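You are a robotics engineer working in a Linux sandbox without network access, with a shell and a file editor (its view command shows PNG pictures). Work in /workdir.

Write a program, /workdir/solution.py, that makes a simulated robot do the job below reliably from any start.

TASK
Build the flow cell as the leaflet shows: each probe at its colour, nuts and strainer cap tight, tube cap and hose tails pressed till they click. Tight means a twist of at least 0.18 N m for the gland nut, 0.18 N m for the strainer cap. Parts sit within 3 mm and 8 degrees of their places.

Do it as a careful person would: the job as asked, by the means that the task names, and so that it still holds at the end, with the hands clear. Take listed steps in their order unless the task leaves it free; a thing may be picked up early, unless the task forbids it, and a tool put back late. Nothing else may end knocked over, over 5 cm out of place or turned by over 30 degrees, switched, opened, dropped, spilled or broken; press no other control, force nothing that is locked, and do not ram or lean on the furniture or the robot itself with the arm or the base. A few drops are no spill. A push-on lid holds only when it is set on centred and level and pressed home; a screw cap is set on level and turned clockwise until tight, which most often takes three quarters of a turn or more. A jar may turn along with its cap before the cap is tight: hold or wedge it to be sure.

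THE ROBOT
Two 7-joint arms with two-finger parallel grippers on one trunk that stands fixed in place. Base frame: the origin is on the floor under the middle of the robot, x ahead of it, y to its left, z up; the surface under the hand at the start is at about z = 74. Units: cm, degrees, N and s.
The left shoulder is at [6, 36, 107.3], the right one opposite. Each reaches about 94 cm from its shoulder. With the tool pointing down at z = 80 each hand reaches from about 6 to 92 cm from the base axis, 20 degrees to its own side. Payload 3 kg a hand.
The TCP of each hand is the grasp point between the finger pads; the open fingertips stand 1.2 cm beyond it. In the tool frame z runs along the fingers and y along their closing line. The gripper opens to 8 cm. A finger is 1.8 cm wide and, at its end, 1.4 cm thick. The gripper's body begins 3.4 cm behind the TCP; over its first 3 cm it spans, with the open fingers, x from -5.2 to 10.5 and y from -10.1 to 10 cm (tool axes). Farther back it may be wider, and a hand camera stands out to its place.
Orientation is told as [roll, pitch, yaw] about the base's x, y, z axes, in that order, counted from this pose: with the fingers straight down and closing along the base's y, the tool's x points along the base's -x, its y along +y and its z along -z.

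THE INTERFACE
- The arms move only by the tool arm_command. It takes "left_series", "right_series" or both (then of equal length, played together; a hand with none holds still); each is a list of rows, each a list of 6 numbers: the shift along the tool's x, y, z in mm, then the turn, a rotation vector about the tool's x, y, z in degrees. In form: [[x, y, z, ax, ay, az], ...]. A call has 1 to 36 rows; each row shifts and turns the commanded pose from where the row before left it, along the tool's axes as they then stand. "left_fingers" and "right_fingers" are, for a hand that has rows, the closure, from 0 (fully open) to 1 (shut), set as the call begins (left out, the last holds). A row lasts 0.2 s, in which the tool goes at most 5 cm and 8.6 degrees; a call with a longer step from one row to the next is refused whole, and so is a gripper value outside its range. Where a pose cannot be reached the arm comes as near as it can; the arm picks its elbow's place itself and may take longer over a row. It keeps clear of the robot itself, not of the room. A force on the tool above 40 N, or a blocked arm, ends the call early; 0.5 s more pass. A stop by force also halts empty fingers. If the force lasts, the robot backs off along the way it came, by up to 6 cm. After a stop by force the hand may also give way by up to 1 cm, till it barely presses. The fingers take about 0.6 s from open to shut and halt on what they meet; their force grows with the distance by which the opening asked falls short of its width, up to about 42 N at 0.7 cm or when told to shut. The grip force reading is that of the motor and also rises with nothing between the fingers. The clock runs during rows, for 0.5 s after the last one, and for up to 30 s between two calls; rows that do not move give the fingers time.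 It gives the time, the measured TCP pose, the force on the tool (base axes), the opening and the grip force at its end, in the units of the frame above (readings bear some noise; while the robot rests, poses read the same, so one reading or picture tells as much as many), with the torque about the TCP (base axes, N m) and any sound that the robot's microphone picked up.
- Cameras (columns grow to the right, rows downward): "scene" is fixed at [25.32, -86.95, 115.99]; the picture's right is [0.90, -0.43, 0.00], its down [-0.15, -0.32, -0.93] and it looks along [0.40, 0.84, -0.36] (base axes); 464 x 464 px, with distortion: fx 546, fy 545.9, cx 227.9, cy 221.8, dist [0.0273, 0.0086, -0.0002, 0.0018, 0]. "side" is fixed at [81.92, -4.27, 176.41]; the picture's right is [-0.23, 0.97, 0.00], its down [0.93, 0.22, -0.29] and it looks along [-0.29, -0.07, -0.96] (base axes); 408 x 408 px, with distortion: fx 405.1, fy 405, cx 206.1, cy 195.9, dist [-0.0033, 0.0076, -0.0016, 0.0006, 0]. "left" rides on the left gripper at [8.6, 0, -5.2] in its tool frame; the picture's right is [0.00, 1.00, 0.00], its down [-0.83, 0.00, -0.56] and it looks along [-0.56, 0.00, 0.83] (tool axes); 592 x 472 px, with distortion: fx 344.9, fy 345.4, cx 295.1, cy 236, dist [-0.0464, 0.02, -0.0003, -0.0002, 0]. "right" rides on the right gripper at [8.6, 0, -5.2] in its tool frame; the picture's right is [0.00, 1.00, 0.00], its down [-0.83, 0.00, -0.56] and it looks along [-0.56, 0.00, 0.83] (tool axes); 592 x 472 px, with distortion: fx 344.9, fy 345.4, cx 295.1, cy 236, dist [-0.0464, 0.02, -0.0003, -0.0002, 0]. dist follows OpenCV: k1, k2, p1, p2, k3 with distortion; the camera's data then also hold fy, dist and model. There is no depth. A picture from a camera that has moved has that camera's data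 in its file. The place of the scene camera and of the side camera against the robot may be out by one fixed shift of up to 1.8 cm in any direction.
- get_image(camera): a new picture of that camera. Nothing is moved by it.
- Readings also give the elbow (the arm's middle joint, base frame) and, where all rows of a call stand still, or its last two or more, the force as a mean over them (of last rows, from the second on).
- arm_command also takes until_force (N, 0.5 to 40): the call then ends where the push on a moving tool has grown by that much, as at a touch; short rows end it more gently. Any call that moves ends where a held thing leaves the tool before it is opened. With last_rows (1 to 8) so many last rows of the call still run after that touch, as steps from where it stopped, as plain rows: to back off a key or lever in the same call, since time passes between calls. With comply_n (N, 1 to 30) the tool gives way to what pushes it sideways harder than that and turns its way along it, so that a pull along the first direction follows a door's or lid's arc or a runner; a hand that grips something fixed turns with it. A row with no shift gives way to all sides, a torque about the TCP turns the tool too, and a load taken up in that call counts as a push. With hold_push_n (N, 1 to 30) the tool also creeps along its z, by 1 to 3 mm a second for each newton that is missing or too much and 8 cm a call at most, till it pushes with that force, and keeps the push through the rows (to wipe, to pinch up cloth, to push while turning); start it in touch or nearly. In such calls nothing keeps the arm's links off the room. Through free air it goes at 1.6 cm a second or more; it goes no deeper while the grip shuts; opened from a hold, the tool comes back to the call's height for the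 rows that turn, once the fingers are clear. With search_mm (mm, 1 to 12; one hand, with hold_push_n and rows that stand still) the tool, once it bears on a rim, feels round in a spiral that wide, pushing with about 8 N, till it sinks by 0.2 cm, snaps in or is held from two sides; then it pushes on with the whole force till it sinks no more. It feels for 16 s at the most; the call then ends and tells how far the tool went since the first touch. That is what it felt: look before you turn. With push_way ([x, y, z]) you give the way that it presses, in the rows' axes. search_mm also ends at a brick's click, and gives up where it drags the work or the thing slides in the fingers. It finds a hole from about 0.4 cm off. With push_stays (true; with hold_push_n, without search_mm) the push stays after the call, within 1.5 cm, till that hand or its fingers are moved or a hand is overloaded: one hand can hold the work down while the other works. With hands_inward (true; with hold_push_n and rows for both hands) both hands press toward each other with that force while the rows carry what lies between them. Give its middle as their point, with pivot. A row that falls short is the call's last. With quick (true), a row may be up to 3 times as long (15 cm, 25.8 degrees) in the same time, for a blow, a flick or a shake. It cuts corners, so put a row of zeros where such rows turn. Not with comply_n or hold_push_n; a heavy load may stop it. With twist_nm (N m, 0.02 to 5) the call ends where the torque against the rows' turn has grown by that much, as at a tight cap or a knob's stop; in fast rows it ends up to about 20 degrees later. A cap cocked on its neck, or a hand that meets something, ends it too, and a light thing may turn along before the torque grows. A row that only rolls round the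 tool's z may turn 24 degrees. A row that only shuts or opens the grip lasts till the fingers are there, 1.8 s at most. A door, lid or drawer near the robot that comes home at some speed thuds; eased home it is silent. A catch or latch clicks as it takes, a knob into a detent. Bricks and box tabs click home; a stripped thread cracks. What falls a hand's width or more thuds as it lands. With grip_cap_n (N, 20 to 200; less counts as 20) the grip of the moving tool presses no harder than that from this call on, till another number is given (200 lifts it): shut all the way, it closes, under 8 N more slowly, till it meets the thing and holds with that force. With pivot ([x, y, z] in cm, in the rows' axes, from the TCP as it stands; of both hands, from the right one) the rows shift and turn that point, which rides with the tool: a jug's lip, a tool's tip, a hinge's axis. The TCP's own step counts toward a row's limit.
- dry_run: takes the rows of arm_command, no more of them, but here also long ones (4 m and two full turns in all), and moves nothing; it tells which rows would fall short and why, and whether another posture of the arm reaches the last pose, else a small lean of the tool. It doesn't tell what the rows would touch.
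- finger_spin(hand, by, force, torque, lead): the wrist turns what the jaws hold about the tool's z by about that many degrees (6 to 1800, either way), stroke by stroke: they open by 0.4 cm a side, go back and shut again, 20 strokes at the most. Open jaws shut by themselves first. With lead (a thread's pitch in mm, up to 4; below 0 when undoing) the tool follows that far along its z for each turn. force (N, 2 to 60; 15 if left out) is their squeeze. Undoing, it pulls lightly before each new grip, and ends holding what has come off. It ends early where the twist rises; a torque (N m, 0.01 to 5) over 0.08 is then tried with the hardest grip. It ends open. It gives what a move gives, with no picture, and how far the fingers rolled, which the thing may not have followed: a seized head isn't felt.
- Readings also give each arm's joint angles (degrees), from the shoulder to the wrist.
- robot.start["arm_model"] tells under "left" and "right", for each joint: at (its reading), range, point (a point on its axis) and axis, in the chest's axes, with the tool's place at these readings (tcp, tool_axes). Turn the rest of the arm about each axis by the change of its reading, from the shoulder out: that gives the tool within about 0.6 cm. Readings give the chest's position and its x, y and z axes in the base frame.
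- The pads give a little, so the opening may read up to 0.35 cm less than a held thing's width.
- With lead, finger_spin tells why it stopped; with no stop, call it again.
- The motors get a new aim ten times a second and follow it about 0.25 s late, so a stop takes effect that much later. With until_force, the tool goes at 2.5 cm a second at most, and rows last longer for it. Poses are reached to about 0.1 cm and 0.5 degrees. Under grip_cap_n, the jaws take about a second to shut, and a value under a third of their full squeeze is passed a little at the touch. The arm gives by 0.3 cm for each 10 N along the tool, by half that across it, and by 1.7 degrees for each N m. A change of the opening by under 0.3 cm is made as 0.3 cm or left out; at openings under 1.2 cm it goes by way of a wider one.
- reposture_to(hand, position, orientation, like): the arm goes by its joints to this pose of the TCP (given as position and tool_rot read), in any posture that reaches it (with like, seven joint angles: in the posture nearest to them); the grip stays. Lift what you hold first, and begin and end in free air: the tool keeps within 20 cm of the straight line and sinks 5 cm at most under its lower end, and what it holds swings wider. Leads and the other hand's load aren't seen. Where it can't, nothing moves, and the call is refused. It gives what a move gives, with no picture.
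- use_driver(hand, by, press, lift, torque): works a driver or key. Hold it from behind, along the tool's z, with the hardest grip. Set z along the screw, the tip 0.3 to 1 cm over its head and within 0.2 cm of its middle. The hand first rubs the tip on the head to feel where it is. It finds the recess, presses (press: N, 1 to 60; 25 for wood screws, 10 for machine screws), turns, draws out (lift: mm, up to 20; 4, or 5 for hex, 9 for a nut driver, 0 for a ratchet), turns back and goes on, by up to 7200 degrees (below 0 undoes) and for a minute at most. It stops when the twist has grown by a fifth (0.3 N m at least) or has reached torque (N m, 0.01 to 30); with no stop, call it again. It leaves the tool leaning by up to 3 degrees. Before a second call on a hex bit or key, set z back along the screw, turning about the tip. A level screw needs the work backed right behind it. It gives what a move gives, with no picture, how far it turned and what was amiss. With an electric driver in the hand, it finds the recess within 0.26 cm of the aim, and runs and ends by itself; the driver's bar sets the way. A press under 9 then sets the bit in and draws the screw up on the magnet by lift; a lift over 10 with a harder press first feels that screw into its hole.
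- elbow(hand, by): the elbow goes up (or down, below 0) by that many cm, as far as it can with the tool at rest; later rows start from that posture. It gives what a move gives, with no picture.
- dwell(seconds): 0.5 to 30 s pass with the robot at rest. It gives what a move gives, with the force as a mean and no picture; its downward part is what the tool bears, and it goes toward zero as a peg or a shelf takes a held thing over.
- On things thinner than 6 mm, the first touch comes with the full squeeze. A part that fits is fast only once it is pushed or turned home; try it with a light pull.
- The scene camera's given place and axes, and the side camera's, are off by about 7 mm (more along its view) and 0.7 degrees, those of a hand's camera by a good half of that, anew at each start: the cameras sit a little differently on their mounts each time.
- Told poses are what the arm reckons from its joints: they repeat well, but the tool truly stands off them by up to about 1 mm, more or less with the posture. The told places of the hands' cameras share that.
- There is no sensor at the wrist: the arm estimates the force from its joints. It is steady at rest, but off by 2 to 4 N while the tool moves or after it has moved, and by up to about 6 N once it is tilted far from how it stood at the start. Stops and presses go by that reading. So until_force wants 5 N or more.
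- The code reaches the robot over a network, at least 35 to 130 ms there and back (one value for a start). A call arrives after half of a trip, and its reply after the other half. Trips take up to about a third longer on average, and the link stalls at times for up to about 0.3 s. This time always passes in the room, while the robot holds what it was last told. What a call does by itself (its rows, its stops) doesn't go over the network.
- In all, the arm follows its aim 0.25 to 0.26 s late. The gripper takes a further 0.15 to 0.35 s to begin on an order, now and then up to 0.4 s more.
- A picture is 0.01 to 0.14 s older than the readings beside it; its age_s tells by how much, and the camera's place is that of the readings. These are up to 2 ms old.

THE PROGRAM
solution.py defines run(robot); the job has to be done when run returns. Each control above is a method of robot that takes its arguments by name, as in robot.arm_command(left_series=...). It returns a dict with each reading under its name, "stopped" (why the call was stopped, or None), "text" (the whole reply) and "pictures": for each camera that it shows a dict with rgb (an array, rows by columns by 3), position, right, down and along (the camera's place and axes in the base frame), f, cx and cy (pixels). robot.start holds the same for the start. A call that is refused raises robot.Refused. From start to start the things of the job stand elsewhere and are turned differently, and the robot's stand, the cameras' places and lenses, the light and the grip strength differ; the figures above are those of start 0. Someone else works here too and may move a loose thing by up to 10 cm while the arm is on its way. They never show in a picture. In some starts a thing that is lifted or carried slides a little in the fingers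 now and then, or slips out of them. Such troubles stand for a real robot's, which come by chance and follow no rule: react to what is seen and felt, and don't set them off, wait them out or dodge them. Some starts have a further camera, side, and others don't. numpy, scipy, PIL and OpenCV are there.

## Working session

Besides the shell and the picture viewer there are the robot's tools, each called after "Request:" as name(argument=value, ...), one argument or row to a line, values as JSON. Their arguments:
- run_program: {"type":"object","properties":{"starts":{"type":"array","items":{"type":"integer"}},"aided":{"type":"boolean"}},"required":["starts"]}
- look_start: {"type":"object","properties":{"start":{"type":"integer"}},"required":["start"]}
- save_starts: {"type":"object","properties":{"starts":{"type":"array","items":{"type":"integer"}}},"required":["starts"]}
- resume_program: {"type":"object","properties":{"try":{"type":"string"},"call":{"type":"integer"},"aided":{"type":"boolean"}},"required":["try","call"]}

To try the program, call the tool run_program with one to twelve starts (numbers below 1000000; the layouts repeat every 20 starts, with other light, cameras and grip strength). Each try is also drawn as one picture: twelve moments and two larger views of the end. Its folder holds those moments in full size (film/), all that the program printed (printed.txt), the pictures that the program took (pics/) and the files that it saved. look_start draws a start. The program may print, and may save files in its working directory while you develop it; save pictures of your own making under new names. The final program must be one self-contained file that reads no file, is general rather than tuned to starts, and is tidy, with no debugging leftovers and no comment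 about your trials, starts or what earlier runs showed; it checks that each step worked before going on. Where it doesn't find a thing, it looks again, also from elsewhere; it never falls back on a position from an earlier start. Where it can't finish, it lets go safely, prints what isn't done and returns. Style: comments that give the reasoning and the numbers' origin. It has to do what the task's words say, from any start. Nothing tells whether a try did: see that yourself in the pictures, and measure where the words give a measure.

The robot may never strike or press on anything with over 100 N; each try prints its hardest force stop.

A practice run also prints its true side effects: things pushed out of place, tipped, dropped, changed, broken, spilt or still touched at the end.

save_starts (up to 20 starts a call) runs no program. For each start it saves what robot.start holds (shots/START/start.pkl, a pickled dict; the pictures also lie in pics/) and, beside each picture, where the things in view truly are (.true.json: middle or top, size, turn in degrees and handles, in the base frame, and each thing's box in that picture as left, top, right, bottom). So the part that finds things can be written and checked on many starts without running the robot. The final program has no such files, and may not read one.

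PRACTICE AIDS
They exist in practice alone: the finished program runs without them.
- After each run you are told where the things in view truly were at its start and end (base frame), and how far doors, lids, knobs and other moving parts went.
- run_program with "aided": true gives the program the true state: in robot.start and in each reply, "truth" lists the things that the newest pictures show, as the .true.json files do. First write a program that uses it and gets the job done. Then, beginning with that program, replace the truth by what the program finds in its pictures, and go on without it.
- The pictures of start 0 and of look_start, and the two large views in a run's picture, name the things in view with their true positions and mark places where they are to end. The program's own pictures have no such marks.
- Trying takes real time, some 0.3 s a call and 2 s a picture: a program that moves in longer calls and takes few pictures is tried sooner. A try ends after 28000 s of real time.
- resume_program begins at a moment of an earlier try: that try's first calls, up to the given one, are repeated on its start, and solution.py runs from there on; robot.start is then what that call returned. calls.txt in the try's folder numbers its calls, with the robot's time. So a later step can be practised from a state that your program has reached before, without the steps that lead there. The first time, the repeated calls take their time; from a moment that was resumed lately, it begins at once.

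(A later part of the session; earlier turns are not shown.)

```bash
cd /workdir && wc -l src/*.py && cat src/10_head.py src/20_view.py
```

```text
   93 src/10_head.py
  296 src/20_view.py
  130 src/30_bench.py
  269 src/40_parts.py
   49 src/45_close.py
  104 src/50_map.py
  161 src/60_arm.py
 1102 total
"""Builds the flow cell in the order of its leaflet.

All lengths are cm. A pose is a 4 x 4 matrix. The hand cameras find the things
by fitting outlines of their known shapes to edges in the pictures; a height
map of the bench tells which grasps are free; touch finishes each insertion.
The sizes of the parts, the block and the hand were measured from pictures.
"""
from dataclasses import dataclass, field
from functools import lru_cache
from itertools import permutations

import cv2
import numpy as np
from scipy.spatial.transform import Rotation

TABLE = 74.0
X, Y, Z = np.eye(3)
SIDE = {"left": 1, "right": -1}
FINGERS_DOWN = np.diag([-1.0, 1.0, -1.0])


class Failed(Exception):
    """A step did not work; the message says what was seen or felt."""


# ---------------------------------------------------------------- geometry

def norm(v):
    return float(np.linalg.norm(v))


def unit(v):
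    v = np.asarray(v, float)
    return v / np.maximum(np.linalg.norm(v, axis=-1, keepdims=True), 1e-9)


def turn(axis, degrees=1.0):
    return Rotation.from_rotvec(np.multiply(axis, degrees), degrees=True).as_matrix()


def frame(place=(0, 0, 0), axes=np.eye(3)):
    pose = np.eye(4)
    pose[:3, :3], pose[:3, 3] = axes, place
    return pose


def flat(x, y, yaw, z=0.0):
    return frame((x, y, z), turn(Z, yaw))


def shifted(pose, by):
    return frame(pose[:3, 3] + by, pose[:3, :3])


def raised(pose, by):
    return shifted(pose, by * Z)


def inverse(pose):
    return frame(-pose[:3, :3].T @ pose[:3, 3], pose[:3, :3].T)


def moved(pose, points):
    return np.asarray(points, float) @ pose[:3, :3].T + pose[:3, 3]


def along(foot, axis):
    """The pose of a round part: its z runs from the foot up its axis."""
    axis = unit(axis)
    across = unit(np.cross(Z if abs(axis[2]) < 0.7 else Y, axis))
    return frame(foot, np.column_stack([across, np.cross(axis, across), axis]))


def angle_between(a, b):
    return float(np.degrees(np.arccos(np.clip(unit(a) @ unit(b), -1, 1))))


def bearing(v):
    return float(np.degrees(np.arctan2(v[1], v[0])))


def wrapped(degrees):
    return (degrees + 180) % 360 - 180


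def grid(*ranges):
    return np.stack(np.meshgrid(*ranges, indexing="ij"), -1).reshape(-1, len(ranges))


def spaced(low, high, step):
    return np.linspace(low, high, int(round((high - low) / step)) + 1)


# ------------------------------------------------------ pictures and edges

# An edge is looked for in a weighted sum of the channels, its "mark". The colours' weights
# add up to zero, so they are blind to shadows and to grey things.
MARKS = {
    "light": np.ones(3) / 3, "dark": -np.ones(3) / 3, "either": np.ones(3) / 3,
    "orange": unit((0.79, -0.22, -0.57)), "red": unit((0.82, -0.41, -0.41)),
    "yellow": unit((0.55, 0.25, -0.80)), "brass": unit((0.63, 0.13, -0.76)),
    "green": unit((-0.62, 0.77, -0.15)), "blue": unit((-0.62, -0.15, 0.77)),
    "purple": unit((-0.09, -0.66, 0.75)), "cyan": unit((-0.78, 0.18, 0.60)),
}
# An edge that may be either lighter or darker is found by chance more often.
WORTH = {"either": 0.4}
# The usual strength of each colour, as a share of the brightness.
SATURATION = {"orange": 0.95, "red": 1.0, "yellow": 0.84, "brass": 0.66, "green": 0.54,
              "blue": 0.8, "purple": 0.5, "cyan": 0.12}
# The hand camera in the tool frame, as told; Arm.mount holds the true place.
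TOLD_MOUNT = frame((8.656, 0, -5.237), np.array(
    [[0, 1, 0], [-0.82694, 0, -0.56230], [-0.56230, 0, 0.82694]]).T)
# Corners of a finger in the tool frame; y counts from the pad's face.
FINGER_HULL = np.array([(x, y, z) for x in (-1.0, 1.0) for y, z in (
    (0.0, 1.1), (1.45, 1.1), (0.0, -0.9), (1.2, -3.4), (3.0, -3.4))])


class View:
    """One picture of a hand camera, with the lens and the colour cast taken out."""

    def __init__(self, picture, mount, gap):
        self.focal = np.array([picture["f"], picture["fy"]], np.float32)
        self.centre = np.array([picture["cx"], picture["cy"]], np.float32)
        lens = np.array([[picture["f"], 0, picture["cx"]],
                         [0, picture["fy"], picture["cy"]], [0, 0, 1]])
        self.size = picture["rgb"].shape[1::-1]
        maps = cv2.initUndistortRectifyMap(
            lens, np.array(picture["dist"]), None, lens, self.size, cv2.CV_32FC1)
        rgb = cv2.remap(picture["rgb"].astype(np.float32), *maps, cv2.INTER_CUBIC,
                        borderMode=cv2.BORDER_REPLICATE)
        # Most of any picture is grey bench, so its median colour is the cast.
        coarse = cv2.resize(rgb, None, fx=0.125, fy=0.125, interpolation=cv2.INTER_AREA) + 1
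        coarse = coarse[coarse.mean(2) >= np.median(coarse.mean(2))]
        self.rgb = rgb / np.median(coarse / coarse.mean(1, keepdims=True), axis=0)
        self.soft = cv2.GaussianBlur(self.rgb, (0, 0), 0.7)
        self.light = cv2.GaussianBlur(self.rgb.mean(2), (0, 0), 3)
        self.grain = np.diff(self.soft[::7], axis=1).reshape(-1, 3)
        axes = np.column_stack([picture["right"], picture["down"], picture["along"]])
        told = frame(picture["position"], Rotation.from_matrix(axes).as_matrix())
        self.tool, self.gap, self.slopes = told @ inverse(TOLD_MOUNT), gap, {}
        self.set_mount(mount)

    def set_mount(self, mount):
        self.mount, self.pose = mount, self.tool @ mount
        self.eye, self.to_camera = self.pose[:3, 3], inverse(self.pose)
        self.scale = 0.85 * self.focal[0] / max(self.eye[2] - TABLE, 10)   # pixels a cm, roughly
        self.free = np.zeros(self.size[::-1], np.uint8)
        self.free[4:-4, 4:-4] = 1
        for side in (1, -1):
            finger = (FINGER_HULL + Y * self.gap / 2) * (1, side, 1)
            self.paint(self.free, moved(self.tool, finger), 0)
        self.slopes.clear()

    def lens(self, in_camera):
        return in_camera[..., :2] / np.maximum(in_camera[..., 2:], 0.5) * self.focal + self.centre

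    def project(self, points):
        return self.lens(moved(self.to_camera, points))

    def paint(self, image, corners, value):
        """Fills the picture of a convex body, as far as it is before the camera."""
        hull = cv2.convexHull(np.clip(self.project(corners), -2e4, 2e4).astype(np.int32))
        cv2.fillConvexPoly(image, hull, value)

    def at_height(self, pixel, z):
        ray = self.pose[:3, :3] @ np.append((pixel - self.centre) / self.focal, 1)
        return self.eye + ray * (z - self.eye[2]) / min(ray[2], -0.05)

    @staticmethod
    def sample(image, pixels, how=cv2.INTER_LINEAR):
        flat_pixels = np.float32(pixels).reshape(-1, pixels.shape[-2], 2)
        values = cv2.remap(image, flat_pixels, None, how)
        return values.reshape(pixels.shape[:-1] + image.shape[2:])

    def sees(self, points):
        return self.sample(self.free, self.project(points), cv2.INTER_NEAREST) > 0

    def colour(self, points):
        """The median colour at those of the points that are in view, or None."""
        points = points[self.sees(points)]
        if len(points) < 3:
            return None
        return np.median(self.sample(self.soft, self.project(points)), axis=0)

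    def faint(self, mark, light):
        """The slope (levels a pixel) from which an edge counts: above shading and grain."""
        return 0.03 * SATURATION.get(mark, 1) * light + 1.5 * np.median(abs(self.grain @ MARKS[mark]))

    def slope(self, mark, blur):
        """The mark's gradient, squashed so that every clear edge has length 1, and the mask."""
        if (mark, blur) not in self.slopes:
            image = cv2.GaussianBlur(self.rgb @ np.float32(MARKS[mark]), (0, 0), blur)
            slope = np.dstack(np.gradient(image)[::-1])
            size = np.sqrt((slope ** 2).sum(2) + self.faint(mark, self.light) ** 2)
            self.slopes[mark, blur] = np.float32(np.dstack([slope * (self.free / size)[..., None], self.free]))
        return self.slopes[mark, blur]

    def nearest_edges(self, pixels, normals, mark, span):
        """Offset along each normal to the best edge within span pixels, and its clearness."""
        steps = np.arange(-span - 1, span + 1.01, 0.5)
        line = pixels[:, None] + steps[:, None] * normals[:, None]
        aside = (normals[:, ::-1] * (1, -1))[:, None]
        profile = sum(self.sample(self.soft, line + k * aside) for k in (-1, 0, 1)) @ MARKS[mark] / 3
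        rise, steps = profile[:, 2:] - profile[:, :-2], steps[1:-1]
        if mark == "either":
            rise = abs(rise)
        before, here, after = rise[:, :-2], rise[:, 1:-1], rise[:, 2:]
        faint = self.faint(mark, self.sample(self.light, pixels))[:, None] + 0.01
        clear = np.where((here > before) & (here >= after) & (here > 0),
                         here ** 2 / (here ** 2 + faint ** 2), 0)
        pick = np.arange(len(pixels)), np.argmax(
            clear * np.sqrt(abs(here)) * np.exp(-0.5 * (steps[1:-1] / span) ** 2), axis=1)
        bend = np.minimum(before[pick] - 2 * here[pick] + after[pick], -1e-6)
        offset = steps[1:-1][pick[1]] + np.clip(0.25 * (before - after)[pick] / bend, -0.5, 0.5)
        return offset, clear[pick]


# An outline is a function of the eye's place in a thing's own frame. It gives a list of
# (mark, points, normals); each normal stands on the plane through the eye and the edge
# and points to the side where the mark is higher.

def edge_normals(eye, points, tangents, brighter):
    normals = unit(np.cross(tangents, points - eye))
    return normals * np.where((normals * brighter).sum(1) < 0, -1, 1)[:, None]


def straight(start, end, brighter, step=0.5):
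    """Points, tangents and bright sides along a line, short of its corners."""
    start, end = np.array(start, float), np.array(end, float)
    count = max(2, int(norm(end - start) / step))
    points = start + (np.arange(count) + 1)[:, None] / (count + 1) * (end - start)
    return points, np.tile(end - start, (count, 1)), np.tile(np.array(brighter, float), (count, 1))


def rectangle(centre, half_x, half_y, inside, step=0.5):
    """The sides of a level rectangle; inside is 1 for a bright one and -1 for a dark one."""
    sides = []
    for out, run in ((half_x * X, half_y * Y), (half_y * Y, half_x * X)):
        sides += [straight(centre + k * out - run, centre + k * out + run, -k * inside * out, step)
                  for k in (1, -1)]
    return sides


def ring(centre, radius, inside, step=0.25):
    angles = np.linspace(0, 2 * np.pi, max(12, int(2 * np.pi * radius / step)), endpoint=False)
    out = np.column_stack([np.cos(angles), np.sin(angles), 0 * angles])
    return centre + radius * out, np.cross(Z, out), -inside * out


def joined(pieces):
    return tuple(np.vstack(part) for part in zip(*pieces))


def box_entry(eye, points, low, high):
    """How far toward each point (1 = there) the sight line enters the box; inf if never."""
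    way = np.where(abs(points - eye) < 1e-9, 1e-9, points - eye)
    a, b = (np.array(low) - eye) / way, (np.array(high) - eye) / way
    entry, leave = np.minimum(a, b).max(1), np.maximum(a, b).min(1)
    return np.where(entry < leave, entry, np.inf)


def drum_entry(eye, points, low, high, radius):
    """The same for a cylinder round the z axis."""
    way = np.where(abs(points - eye) < 1e-9, 1e-9, points - eye)
    square = (way[:, :2] ** 2).sum(1)
    middle = -(way[:, :2] @ eye[:2]) / square
    half = middle ** 2 - (eye[:2] @ eye[:2] - radius ** 2) / square
    root = np.sqrt(np.maximum(half, 0))
    a, b = (low - eye[2]) / way[:, 2], (high - eye[2]) / way[:, 2]
    entry = np.maximum(middle - root, np.minimum(a, b))
    leave = np.minimum(middle + root, np.maximum(a, b))
    return np.where((entry < leave) & (leave > 0), entry, np.inf)


def traced(outline, in_camera):
    """An outline as the camera has it: (mark, points, normals in the picture)."""
    return [(mark, points, unit((normals @ in_camera[:3, :3].T)[:, :2]))
            for mark, points, normals in outline(inverse(in_camera)[:3, 3]) if len(points)]


def sweep(views, outline, pose, shifts, blur):
    """Edge agreement of a thing at each of the shifts from its pose; blur is in cm."""
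    score = np.zeros(len(shifts))
    for view in views:
        in_camera = view.to_camera @ pose
        width = np.clip(round(2 * blur * view.focal[0] / norm(view.eye - (*pose[:2, 3], max(pose[2, 3], TABLE)))) / 2, 1.5, 5)
        steps = np.float32(shifts @ view.pose[:3, :3])[:, None]
        for mark, points, normals in traced(outline, in_camera):
            pixels = view.lens(np.float32(moved(in_camera, points)) + steps)
            slope = view.sample(view.slope(mark, width), pixels, cv2.INTER_NEAREST)
            agree = np.einsum("ijk,jk->ij", slope[..., :2], np.float32(normals))
            # A point in view that finds no edge counts against the place.
            agree = abs(agree) - 0.15 * slope[..., 2] if mark == "either" else agree
            score += WORTH.get(mark, 1.0) * (agree - 0.2 * slope[..., 2]).sum(1)
    return score


@dataclass
class Fit:
    values: np.ndarray
    found: float      # edge points that lie on an edge of the picture
    seen: float       # edge points that should

    @property
    def share(self):
        return self.found / max(self.seen, 1)

    @property
    def evidence(self):
        """Found points speak for a pose, missing ones against it."""
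        return self.found - 0.4 * self.seen


def fit_edges(sights, start, leeway, spans):
    """Gauss-Newton fit of outlines to edges, searching less widely in each round.

    A sight is (view, outline, pose in the camera as a function of the values, masked);
    leeway is how far each value is expected to be from its start. Two more unknowns take
    up the pixels by which blur makes bright areas grow and coloured ones shrink.
    """
    count = len(start)
    start, leeway = np.append(start, (0.0, -0.3)), np.append(leeway, (0.2, 0.2))
    values = start.copy()
    for span in spans:
        slopes, offsets, clears, worths = [], [], [], []
        for view, outline, pose_of, masked in sights:
            poses = [pose_of(values[:count] + nudge) for nudge in (0, *1e-3 * np.eye(count))]
            for mark, points, normals in traced(outline, poses[0]):
                pixels = view.lens(np.array([moved(pose, points) for pose in poses]))
                keep = view.sample(view.free, pixels[0], cv2.INTER_NEAREST) >= masked
                if not keep.any():
                    continue
                pixels, normals = pixels[:, keep], normals[keep]
                grow = np.array({"light": (1, 0), "dark": (-1, 0), "either": (0, 0)}.get(mark, (0, 1)))
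                offset, clear = view.nearest_edges(
                    pixels[0] - (grow @ values[count:]) * normals, normals, mark, span)
                slope = ((pixels[1:] - pixels[0]) * normals).sum(2).T / 1e-3
                slopes.append(np.column_stack([slope, np.tile(-grow, (len(slope), 1))]))
                offsets.append(offset)
                clears.append(clear)
                worths.append(np.full(len(clear), WORTH.get(mark, 1.0)))
        if not slopes:
            return Fit(values[:count], 0, 0)
        slope, offset, worth = np.vstack(slopes), np.hstack(offsets), np.hstack(worths)
        clear = worth * np.hstack(clears)
        step, scatter = 0 * values, max(0.5, span / 4)
        for _ in range(5):
            # Cauchy weights; neighbouring points err alike, so four count as one.
            weight = clear / (scatter ** 2 + (offset - slope @ step) ** 2) / 4
            step = np.linalg.solve(slope.T * weight @ slope + np.diag(leeway ** -2.0),
                                   slope.T @ (weight * offset) + (start - values) / leeway ** 2)
        values += step
    return Fit(values[:count], float(clear @ np.exp(-0.5 * (offset - slope @ step) ** 2)), worth.sum())


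def fit_pose(views, outline, pose_of, start, leeway, spans):
    """Fits a thing whose pose in the base frame is a function of the values."""
    return fit_edges([(view, outline, lambda v, c=view.to_camera: c @ pose_of(v), True)
                      for view in views], start, leeway, spans)


def peaks(scores, places, count, apart):
    """Indices of the best scores whose places lie apart."""
    scores, picked = np.array(scores), []
    while len(picked) < count and np.isfinite(scores.max()):
        picked.append(scores.argmax())
        scores[np.linalg.norm(places - places[picked[-1]], axis=1) < apart] = -np.inf
    return picked


def search_bench(views, outline, xs, ys, yaws):
    """The fit (x, y, yaw) of an outline somewhere within these bounds.

    A coarse pass over the whole range gives a few likely places; each is then tried finely.
    """
    def likely(xs, ys, yaws, blur, count):
        middle = np.array([np.mean(xs), np.mean(ys), 0])
        places = grid(xs, ys, [0])
        scores = np.array([sweep(views, outline, flat(*middle[:2], yaw), places - middle, blur)
                           for yaw in yaws])
        return [(*places[k, :2], yaws[scores[:, k].argmax()]) for k in peaks(scores.max(0), places, count, 2)]

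    near = spaced(-1.8, 1.8, 0.15)
    fine = [likely(x + near, y + near, yaw + spaced(-3, 3, 1), 0.14, 1)[0]
            for x, y, yaw in likely(spaced(*xs, 0.6), spaced(*ys, 0.6), spaced(*yaws, 3), 0.33, 6)]
    return max((fit_pose(views, outline, lambda v: flat(*v), place, (0.5, 0.5, 2), (4, 3, 2))
                for place in fine), key=lambda fit: fit.evidence)
```

```bash
cd /workdir && cat src/30_bench.py src/40_parts.py
```

```text
# ------------------------------------------------- block, trays and leaflet

# The block's frame: x runs toward the OUT end, z is the base frame's.
PLATE = np.array([14.48, 5.98, 75.48])
BAR = (-14.1, -1.4, PLATE[2]), (14.1, 3.4, 78.5)
# Middle of each opening's rim, its bore's radius and its outer radius.
PORTS = {
    "strainer": ((-12, 1, 79.6), 0.95, 1.35), "sight": ((12, 1, 78.78), 1.05, 1.35),
    0: ((-6, 1, 79.8), 0.89, 1.25), 1: ((0, 1, 79.8), 0.89, 1.25), 2: ((6, 1, 79.8), 0.89, 1.25),
    "in": ((-12, -4, 77.2), 0.53, 0.98), "out": ((12, -4, 77.2), 0.53, 0.98),
}
LABELS = [np.array([x, -0.855, 78.5]) for x in (-6, 0, 6)]


@lru_cache(None)
def block_edges(step):
    """Edges of the block, and for each the way in which its face falls off, if any."""
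    bar = joined(rectangle(np.array([0, 1, 78.5]), 14.1, 2.4, 1, step))
    plate = joined(rectangle(PLATE[2] * Z, *PLATE[:2], -1, step))
    marks = [side for label in LABELS for side in rectangle(label, 1.795, 0.445, -1, step)]
    for x in (-8.8, 8.8):
        marks += rectangle(np.array([x, -4, PLATE[2]]), 1.205, 0.555, 1, step)
    marks = joined(marks + [ring(centre, bore, -1, step / 2) for centre, bore, _ in PORTS.values()])
    return (*joined([bar, plate, marks]), np.vstack([-bar[2], plate[2], 0 * marks[2]]))


def block_outline(eye, step=0.5, posts=()):
    """posts are (x, y, top, radius) of fitted parts, which hide what is behind them."""
    points, tangents, brighter, falls = block_edges(step)
    # An edge above a wall that faces the eye has too little contrast.
    keep = ((eye - points) * falls).sum(1) <= 0
    keep &= box_entry(eye, points, *BAR) > 0.995
    for x, y, top, radius in [*posts, *((*centre, outer) for centre, _, outer in PORTS.values())]:
        keep &= drum_entry(eye - (x, y, 0), points - (x, y, 0), TABLE, top, radius) > 0.995
    return [("light", points[keep], edge_normals(eye, points, tangents, brighter)[keep])]


def find_block(views):
    """(x, y, yaw) of the block, anywhere on the bench between the trays."""
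    return search_bench(views, lambda eye: block_outline(eye, 1.5), (46, 78), (-26, 26), (-180, 177))


def label_colours(views, block):
    """The colour of the label at each of the three probe ports."""
    names = ("blue", "yellow", "red")
    votes = np.zeros((3, 3))
    for view in views:
        for port, label in enumerate(LABELS):
            colour = view.colour(moved(block, label + grid(spaced(-1.6, 1.6, 0.2), (-0.3, 0.3), [0])))
            if colour is not None:
                votes[port] += [MARKS[name] @ colour / colour.mean() for name in names]
    order = max(permutations(range(3)), key=lambda order: votes[range(3), order].sum())
    return [names[k] for k in order]


def pad_outline(eye, gap):
    """The borders of the black finger pads, in the tool frame."""
    pieces = []
    for side in (1, -1):
        inner, face, heel = (side * (gap / 2 + y) for y in (0.2, 0.94, 0.8))
        pieces += [straight((0.92, face, -0.55), (0.92, face, 0.87), side * Y, 0.1),
                   straight((0.92, inner, 0.92), (0.92, face, 0.92), Z, 0.1),
                   straight((-0.65, heel, -0.65), (0.82, heel, -0.65), side * Y, 0.1),
                   straight((-0.75, inner, -0.65), (-0.75, heel, -0.65), -X, 0.1)]
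    points, tangents, brighter = joined(pieces)
    return [("light", points, edge_normals(eye, points, tangents, brighter))]


def calibrate(views, block):
    """The camera's true mount, and the fit of the block (x, y, yaw, z) that goes with it.

    Seen from several sides the block fixes the mount's tilt and its place across the tool;
    the finger pads tie the camera to the very fingers that will hold the parts. The mount
    is off by millimetres, which is up to 25 pixels at the pads: hence the wide first rounds.
    """
    def mount(v):
        return TOLD_MOUNT @ frame(v[4:7], turn(v[7:10]))

    blocks = [(view, block_outline, lambda v, t=view.tool: inverse(t @ mount(v)) @ flat(*v[:4]), True)
              for view in views]
    pads = [(view, lambda eye, gap=view.gap: pad_outline(eye, gap), lambda v: inverse(mount(v)), False)
            for view in views]
    leeway = [2, 2, 3, 0.1, 0.5, 0.5, 0.5, 0.7, 0.7, 0.7]
    fit = fit_edges(blocks, [*block, 0, 0, 0, 0, 0, 0, 0], leeway, (14, 12, 10, 8, 6, 4, 3))
    fit = fit_edges(blocks + pads, fit.values, leeway, (12, 9, 6, 4, 3, 2, 2))
    return mount(fit.values), fit


# A tray's frame lies in its middle; holders are (x, y, top, bore, outer radius).
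TRAY = np.array([10.25, 11.75, 75.1])
TRAY_FLOOR = 74.5
HOLDERS = {
    "left": [(6.6, y, 76.4, 0.7, 1.0) for y in (-7, 0, 7)],
    "right": [(6.6, 0, 76.0, 1.08, 1.35), (-6.6, 7, 75.5, 0.55, 0.85),
              (-6.6, 0, 75.5, 0.55, 0.85), (-6.6, -7, 74.9, 0.63, 0.9)],
}


def tray_outline(eye, side):
    """The dark tray against the table: the foot of its near walls, the rim of its far ones."""
    points, tangents, brighter = joined(rectangle(0 * Z, *TRAY[:2], -1, 1.0))
    points[:, 2] = np.where(((eye - points) * brighter).sum(1) > 0, TABLE + 0.2, TRAY[2] - 0.1)
    rings = [ring((x, y, top), bore, -1) for x, y, top, bore, _ in HOLDERS[side] if x < 0]
    points, tangents, brighter = joined([(points, tangents, brighter), *rings])
    return [("light", points, edge_normals(eye, points, tangents, brighter))]


def find_tray(views, side):
    return search_bench(views, lambda eye: tray_outline(eye, side), (48, 76),
                        sorted(SIDE[side] * np.array([10, 55])), (-30, 30))


# The leaflet leans back; its frame lies in the middle of its lower edge, x away from the robot.
LEAFLET_HALF = 21.0
LEAFLET_UP = 29.7 * np.array([np.cos(np.radians(60)), 0, np.sin(np.radians(60))])
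LEAFLET = np.array([(0, k * LEAFLET_HALF, TABLE + 0.55) + up * LEAFLET_UP for k in (1, -1) for up in (0, 1)])


def leaflet_outline(eye):
    left, left_top, right, right_top = LEAFLET
    points, tangents, brighter = joined([
        straight(left, right, LEAFLET_UP, 1.0), straight(left, left_top, -Y, 1.0),
        straight(right, right_top, Y, 1.0)])
    return [("light", points, edge_normals(eye, points, tangents, brighter))]


def find_leaflet(views):
    return search_bench(views, leaflet_outline, (70, 94), (-26, 26), (-24, 24))


# ------------------------------------------------------------------- parts

@dataclass(frozen=True)
class Kind:
    """A round part. Heights count from its foot, which is the end that goes in first."""
    name: str
    mark: str
    drums: tuple          # (from, to, radius, mark) of each cylinder that it is made of
    bores: tuple          # radii of the openings in its foot and its top
    tips: float           # how far down it the fingertips may go, so that it can still be seated
    across: float = 0.0   # where it is held crosswise, so that the other hand can take its top
    alike: bool = False   # whether its ends are alike

    @property
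    def length(self):
        return max(drum[1] for drum in self.drums)

    @property
    def radius(self):
        return max(drum[2] for drum in self.drums)

    @property
    def stubby(self):
        """Stubby parts stand safely on either end."""
        return self.length < 3.5 * self.radius

    def outline(self, eye):
        """Its silhouette, and the opening that faces the eye."""
        groups = {}
        for low, high, radius, mark in self.drums:
            pieces = [ring(height * Z, radius, 1, 0.2) for height in (low, high)]
            aside = np.degrees(np.arccos(min(1, radius / max(norm(eye[:2]), 1e-6))))
            for out in (turn(Z, bearing(eye) + aside)[:, 0], turn(Z, bearing(eye) - aside)[:, 0]):
                pieces.append(straight(radius * out + low * Z, radius * out + high * Z, -out, 0.2))
            groups.setdefault(mark, []).extend(pieces)
        outline = []
        for mark, pieces in groups.items():
            points, tangents, inward = joined(pieces)
            normals = edge_normals(eye, points, tangents, inward)
            # On the silhouette, the mark is seen just to one side of the point and not to the other.
            own = np.array([drum[3] == mark for drum in self.drums] + [False])
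            sides = [own[self.first_drum(eye, points + k * 0.03 * normals)] for k in (1, -1)]
            keep = sides[0] != sides[1]
            if mark:
                outline.append((mark, points[keep], (normals * np.where(sides[0], 1, -1)[:, None])[keep]))
        for height, bore, out in zip((0, self.length), self.bores, (-Z, Z)):
            if bore and angle_between(eye - height * Z, out) < 72:
                points, tangents, brighter = ring(height * Z, bore, -1, 0.2)
                outline.append(("light", points, edge_normals(eye, points, tangents, brighter)))
        return outline

    def first_drum(self, eye, points):
        """Which drum the sight line through each point meets first; -1 for none."""
        entries = np.array([drum_entry(eye, points, *drum[:3]) for drum in self.drums])
        return np.where(np.isfinite(entries.min(0)), entries.argmin(0), -1)

    def skin(self, mark=None, swell=0.0, step=0.3):
        """Points all over it, or over the drums with this mark."""
        return np.vstack([ring(height * Z, radius + swell, 1, step)[0]
                          for low, high, radius, drum_mark in self.drums if mark in (None, drum_mark)
                          for height in spaced(low - swell, high + swell, step)])


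def probe(colour):
    drums = (0, 4.3, 0.6, "dark"), (4.3, 4.55, 1.0, colour), (4.55, 8.2, 0.75, colour), (8.2, 8.9, 0.5, "")
    return Kind(colour + " probe", colour, drums, (0, 0), 5.8, 3.2)


SEAL = Kind("seal", "orange", ((0, 1.6, 0.85, "orange"),), (0.66, 0.66), 0.77, alike=True)
PROBES = {colour: probe(colour) for colour in ("blue", "yellow", "red")}
NUT = Kind("nut", "dark", ((0, 2.6, 1.6, "dark"),), (1.3, 0.82), 1.45)
SCREEN = Kind("screen", "either", ((0, 5.4, 0.9, "either"),), (0.73, 0.73), 4.0, 2.3, alike=True)
CAP = Kind("strainer cap", "green", ((0, 3.07, 1.7, "green"), (3.07, 3.2, 1.57, "green")), (1.42, 0), 2.1)
TUBE = Kind("sight tube", "cyan", ((0, 2.45, 1.0, "either"), (2.45, 9.6, 1.0, "cyan")), (0, 0), 7.3, 4.8)
FLOAT = Kind("float", "purple", ((0, 1.8, 0.45, "purple"), (0.12, 1.68, 0.55, "purple")), (0, 0), 0.85, alike=True)
LID = Kind("tube cap", "light", ((0, 1.38, 1.35, "light"), (1.38, 1.5, 1.23, "light")), (1.03, 0), 0.35)
TAIL = Kind("hose tail", "brass",
            ((0, 1.15, 0.5, "brass"), (1.15, 2.3, 0.9, "brass"), (2.3, 4.4, 0.45, "brass")), (0, 0), 2.6, 1.45)
KINDS = (*PROBES.values(), SEAL, CAP, FLOAT, TAIL, TUBE, NUT, LID, SCREEN)


@dataclass(eq=False)
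class Part:
    kind: Kind
    pose: np.ndarray
    fit: Fit = None
    sunk: float = -1.0    # below this height on it, it is hidden inside a port

    @property
    def axis(self):
        return self.pose[:3, 2]

    def at(self, height):
        return self.pose[:3, 3] + height * self.axis

    @property
    def middle(self):
        return self.at(self.kind.length / 2)

    @property
    def upright(self):
        return self.axis[2] > 0.9

    @property
    def lying(self):
        return abs(self.axis[2]) < 0.9

    def skin(self, *args):
        points = self.kind.skin(*args)
        return moved(self.pose, points[points[:, 2] > self.sunk])

    def outline(self, eye):
        return [(mark, points[points[:, 2] > self.sunk], normals[points[:, 2] > self.sunk])
                for mark, points, normals in self.kind.outline(eye)]

    def placed(self, pose, fit=None):
        return Part(self.kind, pose, fit, self.sunk)

    def carried(self, by):
        return self.placed(by @ self.pose, self.fit)

    def reversed(self):
        return self.placed(along(self.at(self.kind.length), -self.axis), self.fit)


def refit(views, part, leeway, spans, pivot=None):
    """The part fitted anew; leeway is for shifts (base axes) and tilts about a height on it."""
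    pivot = part.kind.length / 2 if pivot is None else pivot
    level = along(part.at(pivot), part.axis)

    def pose_of(v):
        return shifted(level, v[:3]) @ frame(axes=turn((v[3], v[4], 0))) @ frame(-pivot * Z)

    fit = fit_pose(views, part.outline, pose_of, np.zeros(5), leeway, spans)
    return part.placed(pose_of(fit.values), fit)


def looks_right(view, part):
    """Whether the part's own colour shows where it should; None if that is out of view."""
    kind = part.kind
    own, around = part.skin(kind.mark, -0.2), [ring(part.middle, kind.radius + 1.5, 1)[0]]
    low, high = (0, 0.75) if kind is NUT else (1.05, 9)
    # The screen is as grey as the bench: upright it shows a black bore, lying a bright ridge.
    if kind is SCREEN and part.lying:
        own = np.array([part.at(height) for height in spaced(0.8, 4.6, 0.2)])
        aside = 0.85 * unit(np.cross(part.axis, part.middle - view.eye))
        around, low = [own + aside, own - aside], 1.12
    elif kind is SCREEN:
        own, low, high = ring(part.middle + kind.length / 2 * Z, 0.35, 1)[0], 0, 0.55
    own, *around = (view.colour(points) for points in (own, *around))
    if own is None or any(colour is None for colour in around):
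        return None
    tint = own / (own.mean() + 3) - own.mean() / (own.mean() + 3)
    if kind.mark in SATURATION:
        nearest = max(SATURATION, key=lambda mark: MARKS[mark] @ tint)
        return nearest == kind.mark and 0.5 < norm(tint) / SATURATION[kind.mark] < 2
    return (norm(tint) < (0.09 if low else 0.25)
            and all(low < own.mean() / colour.mean() < high for colour in around))


def plausible(views, part):
    votes = [vote for vote in (looks_right(view, part) for view in views) if vote is not None]
    return part.fit.share > 0.42 and sum(votes) >= max(1, len(votes) / 2)


def rest_axes(kind):
    """The ways in which a part can rest: upright, upside down, or lying in any direction."""
    headings = np.arange(0, 180 if kind.alike and kind.stubby else 360, 20 if kind.stubby else 10)
    return [Z, *[-Z] * (kind.stubby and not kind.alike), *(turn(Z, h)[:, 0] for h in headings)]


def best_rest(views, kind, floor_at, middle_for, reach, axes):
    """The resting pose that best explains the pictures; middle_for(axis) says where to try."""
    shifts = grid(spaced(-reach, reach, 0.15), spaced(-reach, reach, 0.15), [0])
    tried = []
    for axis in axes:
        pose = along(middle_for(axis) - kind.length / 2 * axis, axis)
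        scores = sweep(views, kind.outline, pose, shifts, 0.11)
        tried.append((scores.max(), Part(kind, shifted(pose, shifts[scores.argmax()]))))
    tried.sort(key=lambda pair: -pair[0])
    lying = [part for _, part in tried if part.lying]
    # The best lying pose is also tried end for end: the two differ only in small features.
    reverse = [part for part in lying if part.axis @ lying[0].axis < -0.7]
    fitted = []
    for part in [part for _, part in tried if not part.lying] + lying[:2] + reverse[:1]:
        for _ in range(2):
            lowest = part.middle[2] - (kind.radius if part.lying else kind.length / 2)
            part = Part(kind, raised(part.pose, floor_at(part.middle) - lowest))
            part = refit(views, part, (0.3, 0.3, 0.25, 9, 9) if part.lying else (0.3, 0.3, 0.1, 1, 1), (5, 3, 2))
        fitted.append(part)
    return max((part for part in fitted if plausible(views, part)),
               key=lambda part: part.fit.evidence, default=None)


def telltales(view, kind):
    """Masks of what could belong to such a part, each with the height on it of the patch's middle."""
    scale = view.scale
    smooth = cv2.GaussianBlur(view.rgb, (0, 0), 2.2 if kind is TUBE else 1.1)
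    light = smooth.mean(2)

    def opened(image, width):
        disc = cv2.getStructuringElement(cv2.MORPH_ELLIPSE, (max(2, int(width * scale)),) * 2)
        return cv2.morphologyEx(np.float32(image), cv2.MORPH_OPEN, disc)

    if kind.mark in SATURATION:
        amount = smooth @ MARKS[kind.mark]
        mask = ((amount > 0.5 * SATURATION[kind.mark] * (light + 6))
                & (amount > 0.96 * np.linalg.norm(smooth - light[..., None], axis=2)))
        heights = [height for drum in kind.drums if drum[3] == kind.mark for height in drum[:2]]
        return [(opened(mask, 0.6 if kind is TUBE else 0.2), (min(heights) + max(heights)) / 2)]
    # Grey parts are told by their contrast to the median over some 10 cm round them.
    small = np.clip(cv2.resize(light, None, fx=0.25, fy=0.25), 0, 255).astype(np.uint8)
    ground = cv2.resize(cv2.medianBlur(small, int(scale * 1.3) * 2 + 1), view.size)
    if kind is SCREEN:
        return [(opened(light < 0.5 * ground, 0.5), kind.length),
                (opened(light > 1.2 * opened(light, 1.8), 0.5), kind.length / 2)]
    mask = opened(light < 0.7 * ground, 1.5) if kind is NUT else opened(light > 1.1 * ground, 1.0)
    return [(mask, kind.length / 2)]


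def patch_middles(view, mask):
    _, _, stats, middles = cv2.connectedComponentsWithStats(np.uint8(mask))
    areas = stats[1:, cv2.CC_STAT_AREA] / view.scale ** 2
    return [middles[1 + k] for k in np.argsort(-areas) if 0.25 < areas[k] < 60]


def find_parts(views, wanted, bench, known=(), on_block=False):
    """Loose parts other than the known ones; wanted tells how many of each kind there can be."""
    areas = {view: bench.open_area(view, on_block) for view in views}
    found = []

    def explain(part):
        for view, area in areas.items():
            view.paint(area, part.skin(None, 0.15), 0)

    def rest_under(view, pixel, kind, height):
        def middle_for(axis):
            above = {1: height, -1: kind.length - height}.get(round(axis[2]), kind.radius)
            floor = bench.floor_at(view.at_height(pixel, TABLE + 0.3 + above))
            return view.at_height(pixel, floor + above) + (kind.length / 2 - height) * axis

        return best_rest(views, kind, bench.floor_at, middle_for, 1.5, rest_axes(kind))

    for part in known:
        explain(part)
    for kind in (kind for kind in KINDS if wanted.get(kind)):
        candidates = []
        masks = [(view, *telltale) for view in views for telltale in telltales(view, kind)]
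        for view, mask, height in sorted(masks, key=lambda entry: -entry[2]):
            if sum(part.fit.share > 0.6 and part.upright for part in candidates) >= wanted[kind]:
                break
            tried = []
            # Patches are taken anew after each find, so that touching parts come apart.
            while fresh := [pixel for pixel in patch_middles(view, mask * areas[view])
                            if all(norm(pixel - old) > 6 for old in tried)
                            and bench.covers(view.at_height(pixel, TABLE + 1))]:
                tried.append(fresh[0])
                if part := rest_under(view, fresh[0], kind, height):
                    candidates.append(part)
                    explain(part)
        kept = []
        for part in sorted(candidates, key=lambda part: -part.fit.evidence):
            if all(norm(part.middle - other.middle) > 0.7 * (kind.radius + other.kind.radius)
                   for other in (*known, *found, *kept)):
                kept.append(part)
        found += kept[:wanted[kind]]
    return found
```

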